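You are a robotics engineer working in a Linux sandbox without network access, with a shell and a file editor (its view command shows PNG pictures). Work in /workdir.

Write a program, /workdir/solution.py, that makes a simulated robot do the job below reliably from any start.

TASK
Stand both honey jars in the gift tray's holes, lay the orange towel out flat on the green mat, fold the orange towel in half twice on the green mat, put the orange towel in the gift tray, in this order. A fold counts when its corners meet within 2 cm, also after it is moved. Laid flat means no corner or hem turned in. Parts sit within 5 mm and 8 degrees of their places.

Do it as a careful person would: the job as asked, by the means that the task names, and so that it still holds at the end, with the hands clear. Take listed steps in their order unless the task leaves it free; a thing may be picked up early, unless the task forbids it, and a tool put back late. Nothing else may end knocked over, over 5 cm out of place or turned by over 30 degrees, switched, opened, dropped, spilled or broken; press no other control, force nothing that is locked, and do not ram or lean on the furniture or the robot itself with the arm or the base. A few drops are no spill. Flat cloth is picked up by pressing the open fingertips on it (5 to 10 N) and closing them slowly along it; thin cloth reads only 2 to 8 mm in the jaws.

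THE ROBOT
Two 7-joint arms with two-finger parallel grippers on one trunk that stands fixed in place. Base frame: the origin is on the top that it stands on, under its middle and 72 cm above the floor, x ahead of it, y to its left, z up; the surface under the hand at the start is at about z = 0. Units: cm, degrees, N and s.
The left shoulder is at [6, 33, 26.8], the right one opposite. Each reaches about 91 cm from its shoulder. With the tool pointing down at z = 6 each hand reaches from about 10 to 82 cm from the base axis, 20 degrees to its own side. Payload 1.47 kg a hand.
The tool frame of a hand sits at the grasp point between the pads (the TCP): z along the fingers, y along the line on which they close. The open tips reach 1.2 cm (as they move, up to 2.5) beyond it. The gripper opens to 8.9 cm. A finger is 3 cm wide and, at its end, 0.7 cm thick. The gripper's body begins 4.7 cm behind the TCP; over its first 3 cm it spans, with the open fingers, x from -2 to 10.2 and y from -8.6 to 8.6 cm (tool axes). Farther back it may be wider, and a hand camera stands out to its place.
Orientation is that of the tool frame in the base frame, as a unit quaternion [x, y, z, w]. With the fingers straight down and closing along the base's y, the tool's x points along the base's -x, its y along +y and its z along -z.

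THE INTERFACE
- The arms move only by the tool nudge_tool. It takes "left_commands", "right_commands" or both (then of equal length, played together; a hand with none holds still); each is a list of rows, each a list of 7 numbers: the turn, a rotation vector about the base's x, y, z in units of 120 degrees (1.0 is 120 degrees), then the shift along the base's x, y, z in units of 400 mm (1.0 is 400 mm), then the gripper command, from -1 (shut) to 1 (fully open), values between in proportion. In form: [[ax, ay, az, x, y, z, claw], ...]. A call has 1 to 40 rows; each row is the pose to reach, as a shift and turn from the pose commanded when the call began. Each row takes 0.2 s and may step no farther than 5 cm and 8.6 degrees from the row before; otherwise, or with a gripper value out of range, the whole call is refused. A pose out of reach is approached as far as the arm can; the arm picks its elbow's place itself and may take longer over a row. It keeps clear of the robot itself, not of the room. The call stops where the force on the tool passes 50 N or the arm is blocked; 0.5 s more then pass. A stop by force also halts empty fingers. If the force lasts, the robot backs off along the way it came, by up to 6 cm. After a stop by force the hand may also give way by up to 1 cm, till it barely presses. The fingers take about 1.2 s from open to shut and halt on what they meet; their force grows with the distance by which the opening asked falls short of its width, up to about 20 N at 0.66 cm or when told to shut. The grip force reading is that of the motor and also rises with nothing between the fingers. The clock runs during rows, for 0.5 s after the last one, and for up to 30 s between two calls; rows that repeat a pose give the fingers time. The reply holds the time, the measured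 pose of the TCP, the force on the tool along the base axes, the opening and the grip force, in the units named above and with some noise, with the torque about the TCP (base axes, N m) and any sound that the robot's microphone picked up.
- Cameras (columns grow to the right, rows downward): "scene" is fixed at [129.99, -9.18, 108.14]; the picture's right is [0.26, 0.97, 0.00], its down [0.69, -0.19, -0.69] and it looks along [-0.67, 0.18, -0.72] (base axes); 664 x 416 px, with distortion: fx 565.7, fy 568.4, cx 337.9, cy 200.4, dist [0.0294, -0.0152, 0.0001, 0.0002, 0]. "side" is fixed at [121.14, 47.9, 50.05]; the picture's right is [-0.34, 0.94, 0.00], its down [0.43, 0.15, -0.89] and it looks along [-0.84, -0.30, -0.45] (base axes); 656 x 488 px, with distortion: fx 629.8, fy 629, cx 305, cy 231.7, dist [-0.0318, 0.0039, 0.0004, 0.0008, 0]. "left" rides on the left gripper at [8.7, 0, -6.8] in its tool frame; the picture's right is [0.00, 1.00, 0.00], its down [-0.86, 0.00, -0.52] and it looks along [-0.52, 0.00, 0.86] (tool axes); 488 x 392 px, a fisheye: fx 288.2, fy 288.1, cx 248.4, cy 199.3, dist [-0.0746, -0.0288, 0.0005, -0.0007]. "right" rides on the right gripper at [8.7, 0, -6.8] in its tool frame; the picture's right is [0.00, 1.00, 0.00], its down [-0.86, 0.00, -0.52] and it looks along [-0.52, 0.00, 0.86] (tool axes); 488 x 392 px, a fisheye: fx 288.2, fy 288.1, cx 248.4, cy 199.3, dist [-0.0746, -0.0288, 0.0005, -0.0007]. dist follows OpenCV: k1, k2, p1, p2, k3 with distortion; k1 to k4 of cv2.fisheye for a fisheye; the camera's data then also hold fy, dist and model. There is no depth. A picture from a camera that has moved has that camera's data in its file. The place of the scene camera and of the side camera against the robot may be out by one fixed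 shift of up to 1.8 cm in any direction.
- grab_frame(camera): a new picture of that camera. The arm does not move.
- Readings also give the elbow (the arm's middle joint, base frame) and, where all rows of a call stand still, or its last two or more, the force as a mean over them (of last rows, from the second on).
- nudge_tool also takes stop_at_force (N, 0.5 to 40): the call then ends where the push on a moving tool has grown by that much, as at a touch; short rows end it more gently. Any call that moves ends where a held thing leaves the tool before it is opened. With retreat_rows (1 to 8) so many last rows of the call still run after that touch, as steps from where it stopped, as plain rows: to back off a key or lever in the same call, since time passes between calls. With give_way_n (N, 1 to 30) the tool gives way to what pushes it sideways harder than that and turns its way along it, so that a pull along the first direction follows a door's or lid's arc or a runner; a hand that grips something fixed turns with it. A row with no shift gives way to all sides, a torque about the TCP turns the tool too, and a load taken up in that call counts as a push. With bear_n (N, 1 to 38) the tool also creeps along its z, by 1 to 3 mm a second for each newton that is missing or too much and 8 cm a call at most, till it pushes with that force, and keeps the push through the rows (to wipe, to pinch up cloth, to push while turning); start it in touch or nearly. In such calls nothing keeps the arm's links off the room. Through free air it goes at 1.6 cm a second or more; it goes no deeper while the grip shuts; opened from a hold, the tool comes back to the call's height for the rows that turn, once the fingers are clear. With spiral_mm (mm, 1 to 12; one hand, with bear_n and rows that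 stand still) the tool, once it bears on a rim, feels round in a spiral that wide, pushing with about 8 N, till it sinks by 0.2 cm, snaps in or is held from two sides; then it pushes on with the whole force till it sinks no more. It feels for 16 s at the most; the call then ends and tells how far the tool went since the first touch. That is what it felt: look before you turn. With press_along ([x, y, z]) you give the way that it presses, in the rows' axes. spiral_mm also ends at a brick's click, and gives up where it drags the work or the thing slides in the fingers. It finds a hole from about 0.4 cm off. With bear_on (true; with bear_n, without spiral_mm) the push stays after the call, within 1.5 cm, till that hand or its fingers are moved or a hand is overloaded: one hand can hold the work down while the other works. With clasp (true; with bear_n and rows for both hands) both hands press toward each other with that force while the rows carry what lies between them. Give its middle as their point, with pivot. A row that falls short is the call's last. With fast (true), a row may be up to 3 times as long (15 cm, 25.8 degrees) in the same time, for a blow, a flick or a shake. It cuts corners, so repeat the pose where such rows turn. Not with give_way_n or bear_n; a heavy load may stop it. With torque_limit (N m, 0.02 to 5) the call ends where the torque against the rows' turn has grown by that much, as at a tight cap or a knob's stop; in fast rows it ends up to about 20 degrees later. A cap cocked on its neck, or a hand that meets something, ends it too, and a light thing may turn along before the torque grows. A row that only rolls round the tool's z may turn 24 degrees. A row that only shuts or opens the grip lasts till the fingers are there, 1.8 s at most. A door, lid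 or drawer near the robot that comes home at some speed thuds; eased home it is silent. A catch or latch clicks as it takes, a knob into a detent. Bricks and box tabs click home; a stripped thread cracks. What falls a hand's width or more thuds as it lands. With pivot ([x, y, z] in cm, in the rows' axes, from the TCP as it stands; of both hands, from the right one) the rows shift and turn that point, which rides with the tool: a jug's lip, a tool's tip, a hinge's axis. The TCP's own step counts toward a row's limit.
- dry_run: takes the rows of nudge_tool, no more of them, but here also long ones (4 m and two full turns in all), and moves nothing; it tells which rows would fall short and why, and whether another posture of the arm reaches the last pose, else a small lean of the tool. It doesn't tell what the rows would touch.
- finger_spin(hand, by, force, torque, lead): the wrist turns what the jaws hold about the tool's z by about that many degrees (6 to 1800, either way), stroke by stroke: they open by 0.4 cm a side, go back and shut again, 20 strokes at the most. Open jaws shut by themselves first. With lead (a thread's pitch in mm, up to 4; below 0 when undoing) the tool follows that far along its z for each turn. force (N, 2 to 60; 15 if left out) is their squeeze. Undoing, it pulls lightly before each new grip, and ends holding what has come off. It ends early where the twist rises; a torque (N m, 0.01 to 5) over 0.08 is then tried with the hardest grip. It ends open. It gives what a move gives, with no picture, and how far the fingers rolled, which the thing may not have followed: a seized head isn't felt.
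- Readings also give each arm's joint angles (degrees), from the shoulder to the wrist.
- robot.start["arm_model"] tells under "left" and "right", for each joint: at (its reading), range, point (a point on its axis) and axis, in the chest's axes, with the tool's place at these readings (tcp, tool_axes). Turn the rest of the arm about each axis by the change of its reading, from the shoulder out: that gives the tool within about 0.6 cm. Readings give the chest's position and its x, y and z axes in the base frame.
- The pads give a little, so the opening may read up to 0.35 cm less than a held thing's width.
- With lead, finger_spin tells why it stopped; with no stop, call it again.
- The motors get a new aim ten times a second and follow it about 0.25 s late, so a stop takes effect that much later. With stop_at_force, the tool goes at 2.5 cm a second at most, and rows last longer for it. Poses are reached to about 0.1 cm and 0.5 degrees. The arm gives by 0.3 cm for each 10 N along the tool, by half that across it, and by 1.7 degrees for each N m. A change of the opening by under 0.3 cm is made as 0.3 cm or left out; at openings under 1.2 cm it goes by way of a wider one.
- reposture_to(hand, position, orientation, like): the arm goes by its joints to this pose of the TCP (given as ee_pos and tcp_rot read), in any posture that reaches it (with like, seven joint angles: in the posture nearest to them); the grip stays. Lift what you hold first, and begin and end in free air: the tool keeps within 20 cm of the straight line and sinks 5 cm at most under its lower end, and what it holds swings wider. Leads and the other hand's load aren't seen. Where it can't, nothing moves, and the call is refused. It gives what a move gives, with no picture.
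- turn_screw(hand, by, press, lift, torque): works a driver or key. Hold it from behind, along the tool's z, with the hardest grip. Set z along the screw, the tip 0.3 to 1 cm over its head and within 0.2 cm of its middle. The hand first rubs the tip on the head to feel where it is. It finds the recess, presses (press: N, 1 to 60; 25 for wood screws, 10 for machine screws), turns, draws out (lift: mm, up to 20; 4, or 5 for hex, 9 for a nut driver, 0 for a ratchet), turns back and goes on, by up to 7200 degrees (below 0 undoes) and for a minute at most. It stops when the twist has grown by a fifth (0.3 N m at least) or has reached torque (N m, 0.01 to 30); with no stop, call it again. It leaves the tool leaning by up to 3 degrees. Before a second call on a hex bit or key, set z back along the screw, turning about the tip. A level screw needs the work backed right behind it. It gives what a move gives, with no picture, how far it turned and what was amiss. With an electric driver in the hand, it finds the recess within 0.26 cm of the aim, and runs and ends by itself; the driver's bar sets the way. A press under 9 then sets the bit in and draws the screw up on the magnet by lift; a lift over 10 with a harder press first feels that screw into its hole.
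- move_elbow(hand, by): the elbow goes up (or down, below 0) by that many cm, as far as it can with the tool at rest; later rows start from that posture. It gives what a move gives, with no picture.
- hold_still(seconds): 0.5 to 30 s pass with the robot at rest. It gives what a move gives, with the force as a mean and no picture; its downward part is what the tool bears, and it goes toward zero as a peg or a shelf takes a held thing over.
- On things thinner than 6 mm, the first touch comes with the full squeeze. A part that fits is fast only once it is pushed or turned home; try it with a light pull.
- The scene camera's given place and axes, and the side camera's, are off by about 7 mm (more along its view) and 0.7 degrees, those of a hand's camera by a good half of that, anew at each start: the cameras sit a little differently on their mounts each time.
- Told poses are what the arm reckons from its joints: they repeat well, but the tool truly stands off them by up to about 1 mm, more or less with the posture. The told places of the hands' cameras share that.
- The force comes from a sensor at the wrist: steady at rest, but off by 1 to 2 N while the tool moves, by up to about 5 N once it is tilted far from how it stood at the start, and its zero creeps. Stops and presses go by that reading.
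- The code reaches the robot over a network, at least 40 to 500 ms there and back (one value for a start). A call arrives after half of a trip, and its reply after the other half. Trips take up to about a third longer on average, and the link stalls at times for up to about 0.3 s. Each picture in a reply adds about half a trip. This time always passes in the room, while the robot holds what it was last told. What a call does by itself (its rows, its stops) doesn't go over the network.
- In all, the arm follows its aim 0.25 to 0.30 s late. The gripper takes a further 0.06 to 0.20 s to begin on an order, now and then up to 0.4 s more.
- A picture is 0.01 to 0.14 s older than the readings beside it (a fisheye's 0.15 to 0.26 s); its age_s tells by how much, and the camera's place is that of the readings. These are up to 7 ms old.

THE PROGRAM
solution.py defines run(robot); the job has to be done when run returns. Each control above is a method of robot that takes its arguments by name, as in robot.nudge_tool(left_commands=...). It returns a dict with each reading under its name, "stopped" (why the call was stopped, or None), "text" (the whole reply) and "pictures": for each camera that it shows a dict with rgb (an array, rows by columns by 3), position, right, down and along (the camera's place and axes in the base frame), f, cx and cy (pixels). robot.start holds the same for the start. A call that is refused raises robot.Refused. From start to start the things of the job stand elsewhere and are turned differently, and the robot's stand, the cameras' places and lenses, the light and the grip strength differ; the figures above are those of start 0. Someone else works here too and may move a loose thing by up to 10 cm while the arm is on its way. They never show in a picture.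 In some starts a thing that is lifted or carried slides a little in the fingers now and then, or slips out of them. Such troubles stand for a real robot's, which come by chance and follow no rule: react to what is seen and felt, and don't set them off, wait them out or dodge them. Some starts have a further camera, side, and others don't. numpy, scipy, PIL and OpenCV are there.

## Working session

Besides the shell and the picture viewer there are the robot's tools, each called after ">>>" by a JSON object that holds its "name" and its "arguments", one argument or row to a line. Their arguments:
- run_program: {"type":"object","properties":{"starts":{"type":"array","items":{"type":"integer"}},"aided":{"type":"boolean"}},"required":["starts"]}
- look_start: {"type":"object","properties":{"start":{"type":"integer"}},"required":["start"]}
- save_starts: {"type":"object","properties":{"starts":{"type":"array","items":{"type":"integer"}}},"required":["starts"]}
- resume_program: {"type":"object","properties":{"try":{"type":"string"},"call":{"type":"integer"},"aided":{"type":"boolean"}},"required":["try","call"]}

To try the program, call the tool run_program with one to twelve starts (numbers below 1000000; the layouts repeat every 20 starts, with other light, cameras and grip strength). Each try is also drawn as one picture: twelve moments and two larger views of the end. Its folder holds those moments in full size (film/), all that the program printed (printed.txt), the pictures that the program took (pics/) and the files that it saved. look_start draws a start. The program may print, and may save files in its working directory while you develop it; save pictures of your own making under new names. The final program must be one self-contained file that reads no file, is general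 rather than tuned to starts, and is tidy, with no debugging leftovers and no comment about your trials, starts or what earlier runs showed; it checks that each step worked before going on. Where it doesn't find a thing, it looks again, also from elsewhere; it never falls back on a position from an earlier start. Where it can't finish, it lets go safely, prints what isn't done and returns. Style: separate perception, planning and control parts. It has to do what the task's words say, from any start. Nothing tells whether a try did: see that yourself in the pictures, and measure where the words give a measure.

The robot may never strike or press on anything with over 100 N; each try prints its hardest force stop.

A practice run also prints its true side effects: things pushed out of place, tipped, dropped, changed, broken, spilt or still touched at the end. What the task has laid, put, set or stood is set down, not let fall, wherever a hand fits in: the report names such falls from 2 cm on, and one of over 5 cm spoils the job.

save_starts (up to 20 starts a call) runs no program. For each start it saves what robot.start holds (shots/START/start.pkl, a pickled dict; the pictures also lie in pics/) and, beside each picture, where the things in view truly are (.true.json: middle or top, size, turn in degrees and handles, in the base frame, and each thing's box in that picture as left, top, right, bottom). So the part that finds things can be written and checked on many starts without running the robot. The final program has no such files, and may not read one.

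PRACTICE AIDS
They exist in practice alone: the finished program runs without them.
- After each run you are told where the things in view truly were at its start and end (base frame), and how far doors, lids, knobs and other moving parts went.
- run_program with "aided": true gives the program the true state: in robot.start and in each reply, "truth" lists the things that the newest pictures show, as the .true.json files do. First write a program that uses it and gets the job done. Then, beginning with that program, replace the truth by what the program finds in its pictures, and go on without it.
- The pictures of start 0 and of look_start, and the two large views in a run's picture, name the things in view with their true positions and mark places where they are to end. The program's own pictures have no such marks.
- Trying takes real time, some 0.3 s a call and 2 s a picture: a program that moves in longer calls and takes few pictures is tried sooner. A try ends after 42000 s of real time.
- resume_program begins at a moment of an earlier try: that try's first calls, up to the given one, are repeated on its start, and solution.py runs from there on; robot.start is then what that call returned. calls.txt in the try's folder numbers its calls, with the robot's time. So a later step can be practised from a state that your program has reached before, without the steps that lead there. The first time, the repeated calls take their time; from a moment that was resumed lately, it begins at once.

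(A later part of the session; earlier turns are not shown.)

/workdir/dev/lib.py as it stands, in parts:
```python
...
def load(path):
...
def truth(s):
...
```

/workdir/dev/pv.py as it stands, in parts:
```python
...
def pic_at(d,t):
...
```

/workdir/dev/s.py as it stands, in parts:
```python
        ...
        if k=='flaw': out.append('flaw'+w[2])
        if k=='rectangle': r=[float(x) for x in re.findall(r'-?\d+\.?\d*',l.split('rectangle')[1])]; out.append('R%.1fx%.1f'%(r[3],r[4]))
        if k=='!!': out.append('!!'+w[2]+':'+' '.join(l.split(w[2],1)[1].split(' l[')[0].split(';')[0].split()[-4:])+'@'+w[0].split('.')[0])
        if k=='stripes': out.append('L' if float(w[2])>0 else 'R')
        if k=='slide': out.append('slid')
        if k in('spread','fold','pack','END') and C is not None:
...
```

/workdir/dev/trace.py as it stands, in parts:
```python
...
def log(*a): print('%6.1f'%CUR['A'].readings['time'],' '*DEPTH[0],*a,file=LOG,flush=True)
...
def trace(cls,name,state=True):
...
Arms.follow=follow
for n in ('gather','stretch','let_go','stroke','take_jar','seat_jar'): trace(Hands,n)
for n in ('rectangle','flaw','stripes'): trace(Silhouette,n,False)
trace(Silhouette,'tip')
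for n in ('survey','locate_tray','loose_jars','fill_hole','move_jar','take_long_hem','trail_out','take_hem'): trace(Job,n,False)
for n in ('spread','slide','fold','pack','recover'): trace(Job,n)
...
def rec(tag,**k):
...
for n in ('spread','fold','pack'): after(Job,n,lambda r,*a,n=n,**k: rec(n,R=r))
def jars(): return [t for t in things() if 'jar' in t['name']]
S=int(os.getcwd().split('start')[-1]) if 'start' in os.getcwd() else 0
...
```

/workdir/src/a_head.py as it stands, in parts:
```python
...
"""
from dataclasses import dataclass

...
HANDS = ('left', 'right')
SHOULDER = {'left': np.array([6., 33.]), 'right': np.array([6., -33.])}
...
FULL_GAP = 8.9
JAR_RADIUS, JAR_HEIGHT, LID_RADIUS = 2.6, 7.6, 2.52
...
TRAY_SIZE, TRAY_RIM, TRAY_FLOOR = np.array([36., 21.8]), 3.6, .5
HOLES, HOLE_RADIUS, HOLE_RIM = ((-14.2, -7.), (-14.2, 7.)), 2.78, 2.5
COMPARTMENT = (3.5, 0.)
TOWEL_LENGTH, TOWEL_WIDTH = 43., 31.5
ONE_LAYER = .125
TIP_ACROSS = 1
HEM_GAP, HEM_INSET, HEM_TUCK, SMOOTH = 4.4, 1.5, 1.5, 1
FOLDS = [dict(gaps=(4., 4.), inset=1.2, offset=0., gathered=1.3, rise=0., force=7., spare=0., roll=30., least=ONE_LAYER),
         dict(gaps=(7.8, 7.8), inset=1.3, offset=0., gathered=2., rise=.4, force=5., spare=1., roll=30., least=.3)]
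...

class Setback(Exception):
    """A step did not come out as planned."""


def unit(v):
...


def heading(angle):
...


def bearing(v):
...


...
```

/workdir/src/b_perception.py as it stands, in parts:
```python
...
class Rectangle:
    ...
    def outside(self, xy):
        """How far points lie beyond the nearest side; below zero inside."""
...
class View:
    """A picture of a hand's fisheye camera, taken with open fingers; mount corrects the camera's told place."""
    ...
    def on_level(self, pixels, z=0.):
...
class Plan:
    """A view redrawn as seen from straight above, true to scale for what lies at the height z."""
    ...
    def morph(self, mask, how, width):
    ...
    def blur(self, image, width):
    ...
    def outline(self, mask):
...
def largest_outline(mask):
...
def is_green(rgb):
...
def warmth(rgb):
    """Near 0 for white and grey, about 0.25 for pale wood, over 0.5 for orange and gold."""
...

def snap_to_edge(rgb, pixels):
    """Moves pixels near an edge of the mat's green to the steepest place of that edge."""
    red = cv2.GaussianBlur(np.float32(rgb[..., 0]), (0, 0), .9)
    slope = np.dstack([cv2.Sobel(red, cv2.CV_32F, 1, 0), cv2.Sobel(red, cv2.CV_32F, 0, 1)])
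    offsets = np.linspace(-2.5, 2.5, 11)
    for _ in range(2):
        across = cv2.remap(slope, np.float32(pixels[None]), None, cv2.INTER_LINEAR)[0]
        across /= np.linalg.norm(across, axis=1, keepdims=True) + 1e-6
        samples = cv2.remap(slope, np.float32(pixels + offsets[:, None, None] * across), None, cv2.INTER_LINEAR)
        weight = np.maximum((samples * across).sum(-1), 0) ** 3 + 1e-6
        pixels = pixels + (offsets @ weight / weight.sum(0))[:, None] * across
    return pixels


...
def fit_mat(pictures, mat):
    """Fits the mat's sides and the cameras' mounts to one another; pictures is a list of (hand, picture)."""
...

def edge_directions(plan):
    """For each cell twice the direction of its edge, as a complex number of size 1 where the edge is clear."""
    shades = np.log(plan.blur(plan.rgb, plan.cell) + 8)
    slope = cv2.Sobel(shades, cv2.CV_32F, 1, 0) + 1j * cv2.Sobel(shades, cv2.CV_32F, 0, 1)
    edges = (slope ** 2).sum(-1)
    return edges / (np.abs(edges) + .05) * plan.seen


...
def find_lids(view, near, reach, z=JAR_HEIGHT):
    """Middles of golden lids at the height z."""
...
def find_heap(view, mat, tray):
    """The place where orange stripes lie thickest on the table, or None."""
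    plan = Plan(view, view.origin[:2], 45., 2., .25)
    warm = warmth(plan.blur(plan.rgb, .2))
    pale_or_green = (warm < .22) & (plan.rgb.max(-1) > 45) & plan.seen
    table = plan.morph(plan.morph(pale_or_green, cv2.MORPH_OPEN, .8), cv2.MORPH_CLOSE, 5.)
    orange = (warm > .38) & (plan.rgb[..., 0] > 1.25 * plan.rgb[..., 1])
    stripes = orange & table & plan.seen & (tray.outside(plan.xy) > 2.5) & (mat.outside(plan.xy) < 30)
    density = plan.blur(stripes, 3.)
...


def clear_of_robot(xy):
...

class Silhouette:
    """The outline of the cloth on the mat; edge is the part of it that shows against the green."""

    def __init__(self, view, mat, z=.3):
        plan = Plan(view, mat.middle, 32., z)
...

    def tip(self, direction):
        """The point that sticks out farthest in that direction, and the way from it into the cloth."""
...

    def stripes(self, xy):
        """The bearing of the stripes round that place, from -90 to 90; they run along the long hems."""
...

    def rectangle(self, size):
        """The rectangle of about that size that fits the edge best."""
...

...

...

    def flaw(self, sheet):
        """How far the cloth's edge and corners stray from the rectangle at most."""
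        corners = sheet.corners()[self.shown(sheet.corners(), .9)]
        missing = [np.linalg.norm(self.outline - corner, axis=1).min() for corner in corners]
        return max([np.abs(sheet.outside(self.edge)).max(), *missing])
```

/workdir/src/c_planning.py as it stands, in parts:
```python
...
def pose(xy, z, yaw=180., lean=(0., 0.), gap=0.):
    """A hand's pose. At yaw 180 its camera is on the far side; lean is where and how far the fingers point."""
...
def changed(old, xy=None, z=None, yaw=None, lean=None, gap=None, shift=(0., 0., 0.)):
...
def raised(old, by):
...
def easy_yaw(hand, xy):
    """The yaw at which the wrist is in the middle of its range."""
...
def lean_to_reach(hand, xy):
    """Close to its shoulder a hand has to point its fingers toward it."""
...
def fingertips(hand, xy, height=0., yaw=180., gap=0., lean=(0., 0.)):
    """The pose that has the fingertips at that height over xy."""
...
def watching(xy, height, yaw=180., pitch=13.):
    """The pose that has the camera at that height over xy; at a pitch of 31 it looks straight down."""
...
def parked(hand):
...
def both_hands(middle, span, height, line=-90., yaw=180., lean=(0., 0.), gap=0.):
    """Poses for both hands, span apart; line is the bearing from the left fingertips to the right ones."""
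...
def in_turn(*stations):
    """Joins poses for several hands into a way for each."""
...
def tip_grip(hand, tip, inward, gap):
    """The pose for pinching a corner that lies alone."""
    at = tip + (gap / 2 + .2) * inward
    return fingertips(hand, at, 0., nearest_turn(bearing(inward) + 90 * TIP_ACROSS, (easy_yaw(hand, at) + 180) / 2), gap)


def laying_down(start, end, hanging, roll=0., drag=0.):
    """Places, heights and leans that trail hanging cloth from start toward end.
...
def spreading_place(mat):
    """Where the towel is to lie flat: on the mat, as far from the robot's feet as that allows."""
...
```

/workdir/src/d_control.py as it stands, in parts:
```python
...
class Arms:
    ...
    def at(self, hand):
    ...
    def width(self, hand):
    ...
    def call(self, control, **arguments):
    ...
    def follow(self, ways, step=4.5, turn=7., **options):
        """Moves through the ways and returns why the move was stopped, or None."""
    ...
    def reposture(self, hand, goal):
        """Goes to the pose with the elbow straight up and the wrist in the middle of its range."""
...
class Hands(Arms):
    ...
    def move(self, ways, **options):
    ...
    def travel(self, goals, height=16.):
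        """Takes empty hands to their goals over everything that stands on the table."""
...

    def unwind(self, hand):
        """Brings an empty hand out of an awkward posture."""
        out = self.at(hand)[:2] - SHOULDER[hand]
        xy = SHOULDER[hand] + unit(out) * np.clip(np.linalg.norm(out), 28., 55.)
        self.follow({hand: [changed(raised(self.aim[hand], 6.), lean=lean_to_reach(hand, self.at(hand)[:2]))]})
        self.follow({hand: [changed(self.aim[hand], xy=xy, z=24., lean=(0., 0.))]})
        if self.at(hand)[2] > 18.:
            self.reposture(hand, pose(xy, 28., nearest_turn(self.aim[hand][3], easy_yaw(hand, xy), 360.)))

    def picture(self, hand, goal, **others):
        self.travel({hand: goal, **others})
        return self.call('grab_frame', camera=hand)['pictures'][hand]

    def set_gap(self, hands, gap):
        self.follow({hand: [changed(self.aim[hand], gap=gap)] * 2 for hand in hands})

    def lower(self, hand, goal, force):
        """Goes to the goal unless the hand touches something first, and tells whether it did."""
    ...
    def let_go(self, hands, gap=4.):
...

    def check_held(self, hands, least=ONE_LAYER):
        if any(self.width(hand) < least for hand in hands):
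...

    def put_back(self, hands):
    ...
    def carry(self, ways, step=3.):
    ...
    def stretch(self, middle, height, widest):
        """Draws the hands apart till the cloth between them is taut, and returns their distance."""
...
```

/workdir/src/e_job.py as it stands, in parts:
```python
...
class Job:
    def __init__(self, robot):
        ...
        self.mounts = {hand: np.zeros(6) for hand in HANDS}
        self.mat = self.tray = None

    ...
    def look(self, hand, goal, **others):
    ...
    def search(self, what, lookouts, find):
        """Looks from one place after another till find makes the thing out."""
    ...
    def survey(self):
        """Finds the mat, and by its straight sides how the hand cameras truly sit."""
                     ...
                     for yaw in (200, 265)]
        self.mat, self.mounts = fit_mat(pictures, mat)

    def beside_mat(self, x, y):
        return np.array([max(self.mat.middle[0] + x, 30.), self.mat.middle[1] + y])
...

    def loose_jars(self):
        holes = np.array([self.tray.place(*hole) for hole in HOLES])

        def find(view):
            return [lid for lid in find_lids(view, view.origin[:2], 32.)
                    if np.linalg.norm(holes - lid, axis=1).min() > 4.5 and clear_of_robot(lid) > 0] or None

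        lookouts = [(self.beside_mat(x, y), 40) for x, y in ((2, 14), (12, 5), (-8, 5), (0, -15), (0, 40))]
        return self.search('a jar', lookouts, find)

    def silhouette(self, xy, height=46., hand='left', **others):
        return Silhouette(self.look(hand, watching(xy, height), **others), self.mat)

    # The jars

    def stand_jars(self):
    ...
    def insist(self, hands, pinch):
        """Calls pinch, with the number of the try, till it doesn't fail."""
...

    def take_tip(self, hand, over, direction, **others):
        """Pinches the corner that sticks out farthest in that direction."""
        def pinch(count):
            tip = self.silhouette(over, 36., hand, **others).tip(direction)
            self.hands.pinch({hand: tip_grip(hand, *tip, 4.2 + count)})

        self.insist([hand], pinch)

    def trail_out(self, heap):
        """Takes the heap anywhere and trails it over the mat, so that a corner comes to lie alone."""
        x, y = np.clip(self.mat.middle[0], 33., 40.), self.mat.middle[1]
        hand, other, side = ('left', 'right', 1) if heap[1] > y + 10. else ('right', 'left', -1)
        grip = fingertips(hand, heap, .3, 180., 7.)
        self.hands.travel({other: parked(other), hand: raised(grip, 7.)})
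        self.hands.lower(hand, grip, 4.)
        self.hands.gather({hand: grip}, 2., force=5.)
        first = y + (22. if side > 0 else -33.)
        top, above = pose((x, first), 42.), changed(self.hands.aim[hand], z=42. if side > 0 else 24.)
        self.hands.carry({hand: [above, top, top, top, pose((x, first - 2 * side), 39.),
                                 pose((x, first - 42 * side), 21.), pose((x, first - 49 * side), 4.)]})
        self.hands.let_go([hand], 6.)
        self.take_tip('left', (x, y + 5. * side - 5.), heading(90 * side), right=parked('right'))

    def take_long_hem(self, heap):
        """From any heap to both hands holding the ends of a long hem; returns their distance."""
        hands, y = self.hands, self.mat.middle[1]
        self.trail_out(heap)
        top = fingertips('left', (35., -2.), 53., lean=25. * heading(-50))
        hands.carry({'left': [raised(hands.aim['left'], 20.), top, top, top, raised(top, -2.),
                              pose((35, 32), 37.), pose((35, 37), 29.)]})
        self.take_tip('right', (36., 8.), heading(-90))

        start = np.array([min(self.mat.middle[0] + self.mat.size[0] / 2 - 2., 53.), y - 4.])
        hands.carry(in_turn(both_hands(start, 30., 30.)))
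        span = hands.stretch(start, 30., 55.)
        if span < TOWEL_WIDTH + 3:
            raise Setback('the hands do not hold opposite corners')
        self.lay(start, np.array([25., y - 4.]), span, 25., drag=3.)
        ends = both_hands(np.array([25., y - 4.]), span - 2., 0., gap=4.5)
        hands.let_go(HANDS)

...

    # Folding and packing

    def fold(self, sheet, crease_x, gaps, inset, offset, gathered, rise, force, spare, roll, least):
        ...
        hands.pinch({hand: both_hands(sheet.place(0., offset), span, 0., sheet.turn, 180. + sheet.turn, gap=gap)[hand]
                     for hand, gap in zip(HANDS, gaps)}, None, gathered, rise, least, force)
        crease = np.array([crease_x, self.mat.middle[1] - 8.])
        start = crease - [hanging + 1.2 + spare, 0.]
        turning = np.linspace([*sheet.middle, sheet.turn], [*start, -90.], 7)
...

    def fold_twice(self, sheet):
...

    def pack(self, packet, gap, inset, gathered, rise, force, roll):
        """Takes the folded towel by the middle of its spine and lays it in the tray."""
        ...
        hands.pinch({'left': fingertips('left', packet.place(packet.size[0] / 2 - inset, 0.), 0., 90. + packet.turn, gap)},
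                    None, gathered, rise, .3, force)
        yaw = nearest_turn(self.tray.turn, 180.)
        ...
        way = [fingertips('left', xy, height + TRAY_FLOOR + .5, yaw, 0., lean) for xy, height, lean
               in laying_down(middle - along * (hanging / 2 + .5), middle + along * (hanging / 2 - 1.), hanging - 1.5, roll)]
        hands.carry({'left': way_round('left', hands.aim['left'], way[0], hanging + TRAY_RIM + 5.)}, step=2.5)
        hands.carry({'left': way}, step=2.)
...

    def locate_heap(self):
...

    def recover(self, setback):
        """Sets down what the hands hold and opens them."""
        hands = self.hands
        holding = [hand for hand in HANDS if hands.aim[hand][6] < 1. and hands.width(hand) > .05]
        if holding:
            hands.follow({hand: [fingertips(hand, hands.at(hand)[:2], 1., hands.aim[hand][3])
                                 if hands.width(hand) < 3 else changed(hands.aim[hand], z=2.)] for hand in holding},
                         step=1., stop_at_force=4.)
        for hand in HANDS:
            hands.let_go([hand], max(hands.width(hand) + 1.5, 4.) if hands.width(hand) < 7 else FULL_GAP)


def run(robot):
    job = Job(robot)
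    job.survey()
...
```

```bash
cd /workdir && cat > dev/ed.py <<'E'
def sub(path,old,new,cnt=1):
    s=open(path).read(); assert s.count(old)>=1,(path,old[:60]); open(path,'w').write(s.replace(old,new,cnt))
def cut(path,a,b,new):
    s=open(path).read(); i=s.index(a); j=s.index(b,i) if b else len(s); open(path,'w').write(s[:i]+new+s[j:])
A,B,C,D,E='src/a_head.py','src/b_perception.py','src/c_planning.py','src/d_control.py','src/e_job.py'
E
python3 - <<'EOF'
exec(open('dev/ed.py').read())
cut(A,"TIP_ACROSS = 1","\n\nclass Setback","""FOLDS = [dict(gaps=(4., 4.), inset=1.2, offset=0., gathered=1.3, rise=0., force=7., spare=6., roll=30., least=ONE_LAYER),
         dict(gaps=(7.8, 7.8), inset=1.3, offset=0., gathered=2., rise=.4, force=5., spare=6., roll=30., least=.3)]
PACK = dict(gap=7.8, inset=3., gathered=3., rise=.3, force=5., roll=15., start=6.5)
""")
sub(B,"def snap_to_edge",'''def is_orange(rgb):
    return (warmth(rgb) > .38) & (rgb[..., 0] > 1.25 * rgb[..., 1])


def snap_to_edge''')
sub(B,"""    orange = (warm > .38) & (plan.rgb[..., 0] > 1.25 * plan.rgb[..., 1])
    stripes = orange & table""","""    stripes = is_orange(plan.rgb) & table""")
sub(B,"def edge_directions",'''def find_brink(view, mat):
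    """The x at which the table ends, beyond the mat."""
    first = mat.middle[0] + mat.size[0] / 2 + .7
    plan = Plan(view, (first + 6., mat.middle[1]), 6., cell=.1)
    steps = np.linalg.norm(np.diff(np.median(plan.blur(plan.rgb, .2), axis=0), axis=0), axis=1)
    return first + plan.cell * (steps.argmax() + .5)


def edge_directions''')
cut(B,"class Silhouette:","    def tip(",'''def stripe_bearing(view, xy):
    """The bearing of the towel's stripes round that place, from -90 to 90; they run along its long hems."""
    return np.degrees(np.angle(-edge_directions(Plan(view, xy, 3.5, 1.)).sum())) / 2


class Silhouette:
    """The outline of the towel on and beside the mat; edge is the part of it that shows against the green."""

    def __init__(self, view, mat, brink, z=.3):
        plan = Plan(view, mat.middle, 32., z)
        rgb = plan.blur(plan.rgb, .12)
        clear = plan.seen & (clear_of_robot(plan.xy) > .5)
        field = clear & (mat.outside(plan.xy) < -.5)
        beside = clear & ~field & (plan.xy < [brink - .5, mat.middle[1] + 20.]).all(-1) & (plan.xy[..., 0] > 15.)
        cloth = plan.morph(field & ~is_green(rgb), cv2.MORPH_OPEN, .7)
        stripes = plan.morph(beside & is_orange(rgb), cv2.MORPH_OPEN, .4)
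        cloth |= beside & plan.morph(cloth | stripes, cv2.MORPH_CLOSE, 8.)
        cells = largest_outline(cloth).astype(int)
        self.outline = plan.first + plan.cell * cells
        self.inside = plan.xy[cloth]
        self.edge = self.outline[plan.morph(field, cv2.MORPH_ERODE, .5)[cells[:, 1], cells[:, 0]]]
        if len(self.edge) < 80:
            raise Setback('the towel is not on the mat')
        pixels = view.pixels(np.c_[self.edge, np.full(len(self.edge), z)])
        self.edge = view.on_level(snap_to_edge(view.picture['rgb'], pixels), z)

''')
cut(B,"    def stripes(self","    def rectangle(","")
cut(B,"    def flaw(",None,'''    def flaw(self, sheet):
        """How far the towel's edge and corners stray from the rectangle at most."""
        corners = sheet.corners()[clear_of_robot(sheet.corners()) > .9]
        missing = [np.linalg.norm(self.outline - corner, axis=1).min() for corner in corners]
        return max([np.abs(sheet.outside(self.edge)).max(), *missing])
''')
sub(C,"bearing(inward) + 90 * TIP_ACROSS","bearing(inward) + 90.")
cut(D,"    def unwind","    def picture",'''    def unwind(self, hand):
        """Brings an empty hand out of an awkward posture."""
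        out = self.at(hand)[:2] - SHOULDER[hand]
        xy = SHOULDER[hand] + unit(out) * np.clip(np.linalg.norm(out), 28., 50.)
        self.follow({hand: [changed(raised(self.aim[hand], 6.), lean=lean_to_reach(hand, self.at(hand)[:2]))]})
        self.follow({hand: [changed(self.aim[hand], xy=xy, z=24., lean=(0., 0.))]})
        if self.at(hand)[2] > 18.:
            with suppress(Setback):
                self.reposture(hand, pose(xy, 28., easy_yaw(hand, xy)))

''')
sub(A,"from dataclasses","from contextlib import suppress\nfrom dataclasses")
cut(D,"    def pinch(","    def check_held",'''    def pinch(self, grips, gathered=1.3, rise=0., least=ONE_LAYER, force=7.):
        """Presses the open fingertips on the cloth, gathers a ridge between them and shuts on it."""
        self.reach_down(grips)
        self.gather(grips, gathered, rise, least, force)

    def reach_down(self, poses):
        self.travel({hand: raised(p, 5.) for hand, p in poses.items()}, 12.)
        self.move({hand: [raised(p, .45)] for hand, p in poses.items()}, step=2.)

    def gather(self, hands, gathered, rise=0., least=ONE_LAYER, force=7.):
        self.follow({hand: [changed(self.aim[hand], gap=gap) for gap in np.linspace(self.aim[hand][6], gathered, 6)]
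                     for hand in hands}, bear_n=force)
        self.follow({hand: [changed(raised(self.aim[hand], rise), gap=0.)] * 2 for hand in hands})
        self.move({hand: [raised(self.aim[hand], 2.)] * 2 for hand in hands}, step=1.)
        self.check_held(hands, least)

    def drag(self, starts, ends):
        """Bears on flat cloth with shut fingers and takes it along."""
        self.reach_down(starts)
        self.follow({hand: [self.aim[hand], raised(end, .3)] for hand, end in ends.items()}, step=.6, bear_n=4.)
        self.move({hand: [raised(self.aim[hand], 6.)] for hand in ends})

''')
sub(E,"self.mat = self.tray = None","self.mat = self.brink = self.tray = None")
sub(E,"""        self.mat, self.mounts = fit_mat(pictures, mat)
""","""        self.mat, self.mounts = fit_mat(pictures, mat)
        self.brink = find_brink(View(pictures[0][1], self.mounts['left']), self.mat)
""")
cut(E,"    def loose_jars","    # The jars",'''    def loose_jars(self):
        def find(view):
            holes = np.array([[*self.tray.place(*hole), z] for hole in HOLES for z in (HOLE_RIM, JAR_HEIGHT)])
            holes = view.on_level(view.pixels(holes), JAR_HEIGHT)
            return [lid for lid in find_lids(view, view.origin[:2], 32.)
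                    if np.linalg.norm(holes - lid, axis=1).min() > 3. and clear_of_robot(lid) > 0] or None

        lookouts = [(self.beside_mat(x, y), 40) for x, y in ((2, 14), (12, 5), (-8, 5), (0, -15), (0, 40))]
        return self.search('a jar', lookouts, find)

    def silhouette(self, xy, height=46., hand='left', **others):
        return Silhouette(self.look(hand, watching(xy, height), **others), self.mat, self.brink)

''')
cut(E,"    def take_tip","    # Folding and packing",'''    def take_tip(self, hand, over, direction, **others):
        """Pinches the corner that sticks out farthest in that direction."""
        def pinch(count):
            tip = self.silhouette(over, 36., hand, **others).tip(direction)
            self.hands.pinch({hand: tip_grip(hand, *tip, 4.2 + count)})

        self.insist([hand], pinch)

    def trail(self, hand):
        """Trails the towel, held anywhere, over the mat; the left hand takes the corner that comes last."""
        x, y = np.clip(self.mat.middle[0], 33., 40.), self.mat.middle[1]
        side, first, clear = (1, y + 22., 42.) if hand == 'left' else (-1, y - 33., 24.)
        top = pose((x, first), 42.)
        self.hands.carry({hand: [changed(self.hands.aim[hand], z=clear), top, top, top, pose((x, first - 2 * side), 39.),
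                                 pose((x, first - 42 * side), 21.), pose((x, first - 49 * side), 4.)]})
        self.hands.let_go([hand], 6.)
        self.take_tip('left', (x, y + 5. * side - 5.), heading(90 * side), right=parked('right'))

    def take_corner(self, heap):
        """Gets a corner of the towel into the left hand."""
        if self.mat.outside(heap) < -6.:
            return self.take_tip('left', (max(heap[0], 34.), heap[1]), heading(-70 if heap[1] > self.mat.middle[1] - 8 else 70),
                                 right=parked('right'))
        hand, other = HANDS if heap[1] > self.mat.middle[1] else HANDS[::-1]
        grip = fingertips(hand, heap, .3, 180., 7.)
        self.hands.travel({other: parked(other), hand: raised(grip, 7.)})
        self.hands.lower(hand, grip, 4.)
        self.hands.gather([hand], 2., force=5.)
        self.trail(hand)

    def take_diagonal(self, middle):
        """From one corner in the left hand to opposite corners in both; returns their distance."""
        hands = self.hands
        top = fingertips('left', (35., -2.), 53., lean=25. * heading(-50))
        for _ in range(4):
            hands.carry({'left': [changed(hands.aim['left'], z=max(hands.aim['left'][2], 24.)), top, top, top,
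                                  raised(top, -2.), pose((35, 32), 37.), pose((35, 37), 29.)]})
            try:
                tail = self.silhouette((36., 8.), 36., 'right').tip(heading(-90))
            except Setback:
                tail = None
            if tail is None or tail[0][1] > 18.:
                hands.travel({'right': parked('right')})
                self.trail('left')
                continue
            self.take_tip('right', (36., 8.), heading(-90))
            hands.carry(in_turn(both_hands(middle, 30., 30.)))
            span = hands.stretch(middle, 30., 55.)
            if span > TOWEL_LENGTH + 1.5:
                return span
            hands.carry(in_turn(both_hands(np.array([35., middle[1]]), 30., 14.)))
            hands.let_go(['right'])
            hands.travel({'right': parked('right')})
        raise Setback('the hands do not get opposite corners')

    def take_long_hem(self, heap):
        """From any heap to both hands holding the ends of a long hem; returns their distance."""
        hands, y = self.hands, self.mat.middle[1] - 4.
        start, end = np.array([min(self.brink - 4., 53.), y]), np.array([25., y])
        self.take_corner(heap)
        span = self.take_diagonal(start)
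        self.lay(start, end, span, 25., drag=3.)
        hands.carry(in_turn(both_hands(end, span - 3., 7.), both_hands(end, span - 3., 7.)))
        view = View(hands.snapshot('right'), self.mounts['right'])
        hand, side = ('left', 1) if stripe_bearing(view, end + [3.5, 14. - span / 2]) > 0 else ('right', -1)
        hands.carry(in_turn(both_hands(end, span, .8)))
        hands.let_go([hand])
        self.take_tip(hand, (min(start[0] - 7., 44.), y + 8. * side), heading(25 * side))

        middle = np.array([30., y + 3.])
        hands.carry(in_turn(both_hands(middle, 26., 34.)))
        span = hands.stretch(middle, 34., 45.)
        if span < TOWEL_WIDTH - 2:
            raise Setback('the hands do not hold a long hem')
        return span

    def lay(self, start, end, span, hanging, yaw=180., roll=0., drag=0.):
        """Lays down what hangs from both hands."""
        stations = [both_hands(xy, span, height, -90., yaw, lean)
                    for xy, height, lean in laying_down(start, end, hanging, roll, drag)]
        self.hands.carry(in_turn(stations[0], stations[0]))
        self.hands.carry(in_turn(*stations[1:]), step=2.5)

    def take_far_side(self, sheet):
        """Pinches a ridge at both ends of the far hem and returns the hands' distance."""
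        span, middle = sheet.size[1] - 3.4, sheet.place(sheet.size[0] / 2 - 3.2, 0.)
        self.insist(HANDS, lambda count: self.hands.pinch(
            both_hands(middle, span - count, 0., sheet.turn - 90., sheet.turn + 90., gap=4.2 + count / 2)))
        self.hands.carry(in_turn(both_hands(middle - [12., 0.], self.hands.span(), 20., yaw=90.)))
        return self.hands.span()

    def spread(self, heap):
        """Lays the towel flat and returns its rectangle.

        The held hem is let go just beyond the table's edge, where its creases fall open, and then drawn back.
        """
        place, hands = spreading_place(self.mat), self.hands
        y = max(place.middle[1], self.mat.middle[1] - 2.)
        span, yaw, hanging, beyond = self.take_long_hem(heap), 180., TOWEL_WIDTH - 1., 5.
        for _ in range(3):
            end = np.array([self.brink + beyond, y])
            self.lay(np.array([max(end[0] - hanging - 9., 19.), y]), end, span, hanging, yaw, drag=3.)
            hands.let_go(HANDS)
            cloth = self.silhouette((self.brink - 16., y), 40., right=parked('right'))
            sheet = cloth.rectangle(place.size)
            if abs(sheet.size[1] - TOWEL_LENGTH) > 6. or cloth.outline[:, 0].min() > self.brink - 17.:
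                self.draw_back(cloth)
                break
            self.slide(Rectangle(sheet.place((TOWEL_WIDTH - sheet.size[0]) / 2, 0.), sheet.turn, place.size), place)
            cloth = self.silhouette(place.middle + [2, 0], right=parked('right'))
            sheet = cloth.rectangle(place.size)
            if cloth.flaw(sheet) < 1. and np.abs(sheet.size - place.size).max() < .9:
                return sheet
            if cloth.flaw(sheet) > 7.:
                break
            span, yaw, hanging, beyond = self.take_far_side(sheet), 90., TOWEL_WIDTH - 3., 3.
        raise Setback('the towel does not lie flat')

    def draw_back(self, cloth):
        """Draws a towel that lies askew over the table's edge back onto the mat."""
        tip, inward = cloth.tip(heading(180.))
        self.hands.pinch({'left': tip_grip('left', tip, inward, 5.)})
        self.hands.carry({'left': [fingertips('left', (22., self.mat.middle[1] - 4.), 10.)]})
        self.hands.put_back(['left'])

    def slide(self, sheet, place):
        spots = {'left': (3. - TOWEL_WIDTH / 2, 10.), 'right': (3. - TOWEL_WIDTH / 2, -16.)}
        self.hands.drag(*({hand: fingertips(hand, where.place(*spot)) for hand, spot in spots.items()}
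                          for where in (sheet, place)))

''')
sub(E,"for hand, gap in zip(HANDS, gaps)}, None, gathered","for hand, gap in zip(HANDS, gaps)}, gathered")
sub(E,"start = crease - [hanging + 1.2 + spare, 0.]","start = np.array([max(crease_x - hanging - 1.2 - spare, 15.5), crease[1]])")
sub(E,"                    None, gathered, rise, .3, force)","                    gathered, rise, .3, force)")
sub(E,"def pack(self, packet, gap, inset, gathered, rise, force, roll):","def pack(self, packet, gap, inset, gathered, rise, force, roll, start):")
sub(E,"laying_down(middle - along * (hanging / 2 + .5), middle + along * (hanging / 2 - 1.), hanging - 1.5, roll)]","laying_down(middle - along * start, middle + along * (hanging / 2 - 1.), hanging - 2., roll)]")
sub(E,"way[0], hanging + TRAY_RIM + 5.)","way[0], hanging + TRAY_RIM + 7.)")
sub(D,"""        self.travel({hand: goal, **others})
        return self.call('grab_frame', camera=hand)['pictures'][hand]
""","""        self.travel({hand: goal, **others})
        return self.snapshot(hand)

    def snapshot(self, hand):
        return self.call('grab_frame', camera=hand)['pictures'][hand]
""")
cut(E,"    def recover","\n\ndef run",'''    def recover(self, setback):
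        """Sets down what the hands hold, the towel over the mat, and opens them."""
        hands = self.hands
        holding = [hand for hand in HANDS if hands.aim[hand][6] < 1. and hands.width(hand) > .05]
        if holding and max(hands.width(hand) for hand in holding) < 3.:
            shift = self.beside_mat(-3., -4.) - np.mean([hands.at(hand)[:2] for hand in holding], axis=0)
            above = {hand: changed(hands.aim[hand], z=max(hands.at(hand)[2], 14.)) for hand in holding}
            hands.follow({hand: [p, fingertips(hand, p[:2] + shift, p[2] - 2.5, p[3])] for hand, p in above.items()})
            hands.follow({hand: [changed(hands.aim[hand], z=8.)] for hand in holding}, step=3.)
        if holding:
            hands.follow({hand: [changed(hands.aim[hand], z=3.2)] for hand in holding}, step=1., stop_at_force=4.)
        for hand in HANDS:
            hands.let_go([hand], max(hands.width(hand) + 1.5, 4.) if hands.width(hand) < 7 else FULL_GAP)
''')
T='dev/trace.py'
sub(T,"'let_go','stroke',","'let_go','drag',")
sub(T,"('rectangle','flaw','stripes')","('rectangle','flaw')")
sub(T,"'take_long_hem','trail_out','take_hem')","'take_long_hem','trail','take_far_side','draw_back')")
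sub(T,"def jars():","_sb=stripe_bearing\ndef stripe_bearing(*a): r=_sb(*a); log('stripes','%.0f'%r); return r\nafter(Job,'survey',lambda r,J: log('brink',J.brink-J.mat.middle[0]))\ndef jars():")
sub('dev/s.py',"if k=='slide':","if k in('trail','take_far_side','draw_back'): out.append({'trail':'tr','take_far_side':'FAR','draw_back':'BACK'}[k])\n        if k=='slide':")
sub('dev/s.py',"out.append('L' if float(w[2])>0 else 'R')","out.append('LR'[float(w[2])<0]+w[2].strip('-'))")
sub('dev/s.py',"out.append('R%.1fx%.1f'%(r[3],r[4]))","out.append('[%.1fx%.1f]'%(r[3],r[4]))")
EOF
cat > dev/x3.py <<'E'
def _run(robot):
    J=Job(robot); H=J.hands; J.survey()
    try: J.stand_jars()
    except Setback: return
    rng=np.random.default_rng(S); heap=None; c=0
    while H.readings['time']<600 and c<6:
        CUR['cycle']=c; c+=1
        FOLDS[0].update(spare=rng.choice([3.,7.]))
        FOLDS[1].update(offset=rng.choice([-.4,0]),spare=rng.choice([3.,7.]))
        PACK.update(start=rng.choice([6.5,13.]),**[dict(gap=7.8,inset=3.2,gathered=3.),dict(gap=7.8,inset=2.,gathered=2.)][(S+c)%2])
        rec('params',F=FOLDS,P=PACK); log('note |')
        try:
            h,heap=heap,None
            J.pack(J.fold_twice(J.spread(J.locate_heap() if h is None else h)),**PACK); heap=J.tray.place(*COMPARTMENT)
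        except Setback as e: J.recover(e)
    try: H.travel({h:parked(h) for h in HANDS})
    except Setback: pass
E
dev/build.sh dev/trace.py dev/x3.py; python3 - <<'E'
exec(open('/workdir/dev/lib.py').read()); from pv import pic_at
import time
for s in (0,1,7,9,14,16,19):
    d=f'/workdir/runs/032_start{s}'; v=View(load(pic_at(d,18))); m=Rectangle(truth(s)['mat'],0.,np.array([46.,51.]))
    print(s,round(find_brink(v,m)-m.middle[0],2),end='; ')
for s,t in ((16,485),(16,311.5),(3,671),(19,431.2)):
    v=View(load(pic_at(f'/workdir/runs/032_start{s}',t))); m=Rectangle(truth(s)['mat'],0.,np.array([46.,51.]))
    t0=time.time(); c=Silhouette(v,m,m.middle[0]+25); r=c.rectangle(np.array([31.5,43])); print(r,c.flaw(r),c.outline.max(0),time.time()-t0)
E
```

```text
0 24.85; 1 24.05; 7 24.65; 9 25.05; 14 25.05; 16 24.95; 19 25.55; Rectangle(middle=array([27.65, 10.74]), turn=np.float64(0.13520500542377917), size=array([28.54, 43.  ])) 1.9837994269778427 [42.45 33.3 ] 0.09632253646850586
Rectangle(middle=array([29.38, 11.08]), turn=np.float64(-0.7346699992745496), size=array([31.5 , 39.67])) 2.4912931343804203 [44.4 33.6] 0.0889275074005127
Rectangle(middle=array([40.37,  2.46]), turn=np.float64(1.5992809920202395), size=array([30.45, 42.48])) 6.058257457329777 [62.45 24.5 ] 0.08759927749633789
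Rectangle(middle=array([35.23, 14.31]), turn=np.float64(1.5105231382490738), size=array([28.48, 42.82])) 2.150758287737215 [49.9 36.9] 0.08737802505493164
```

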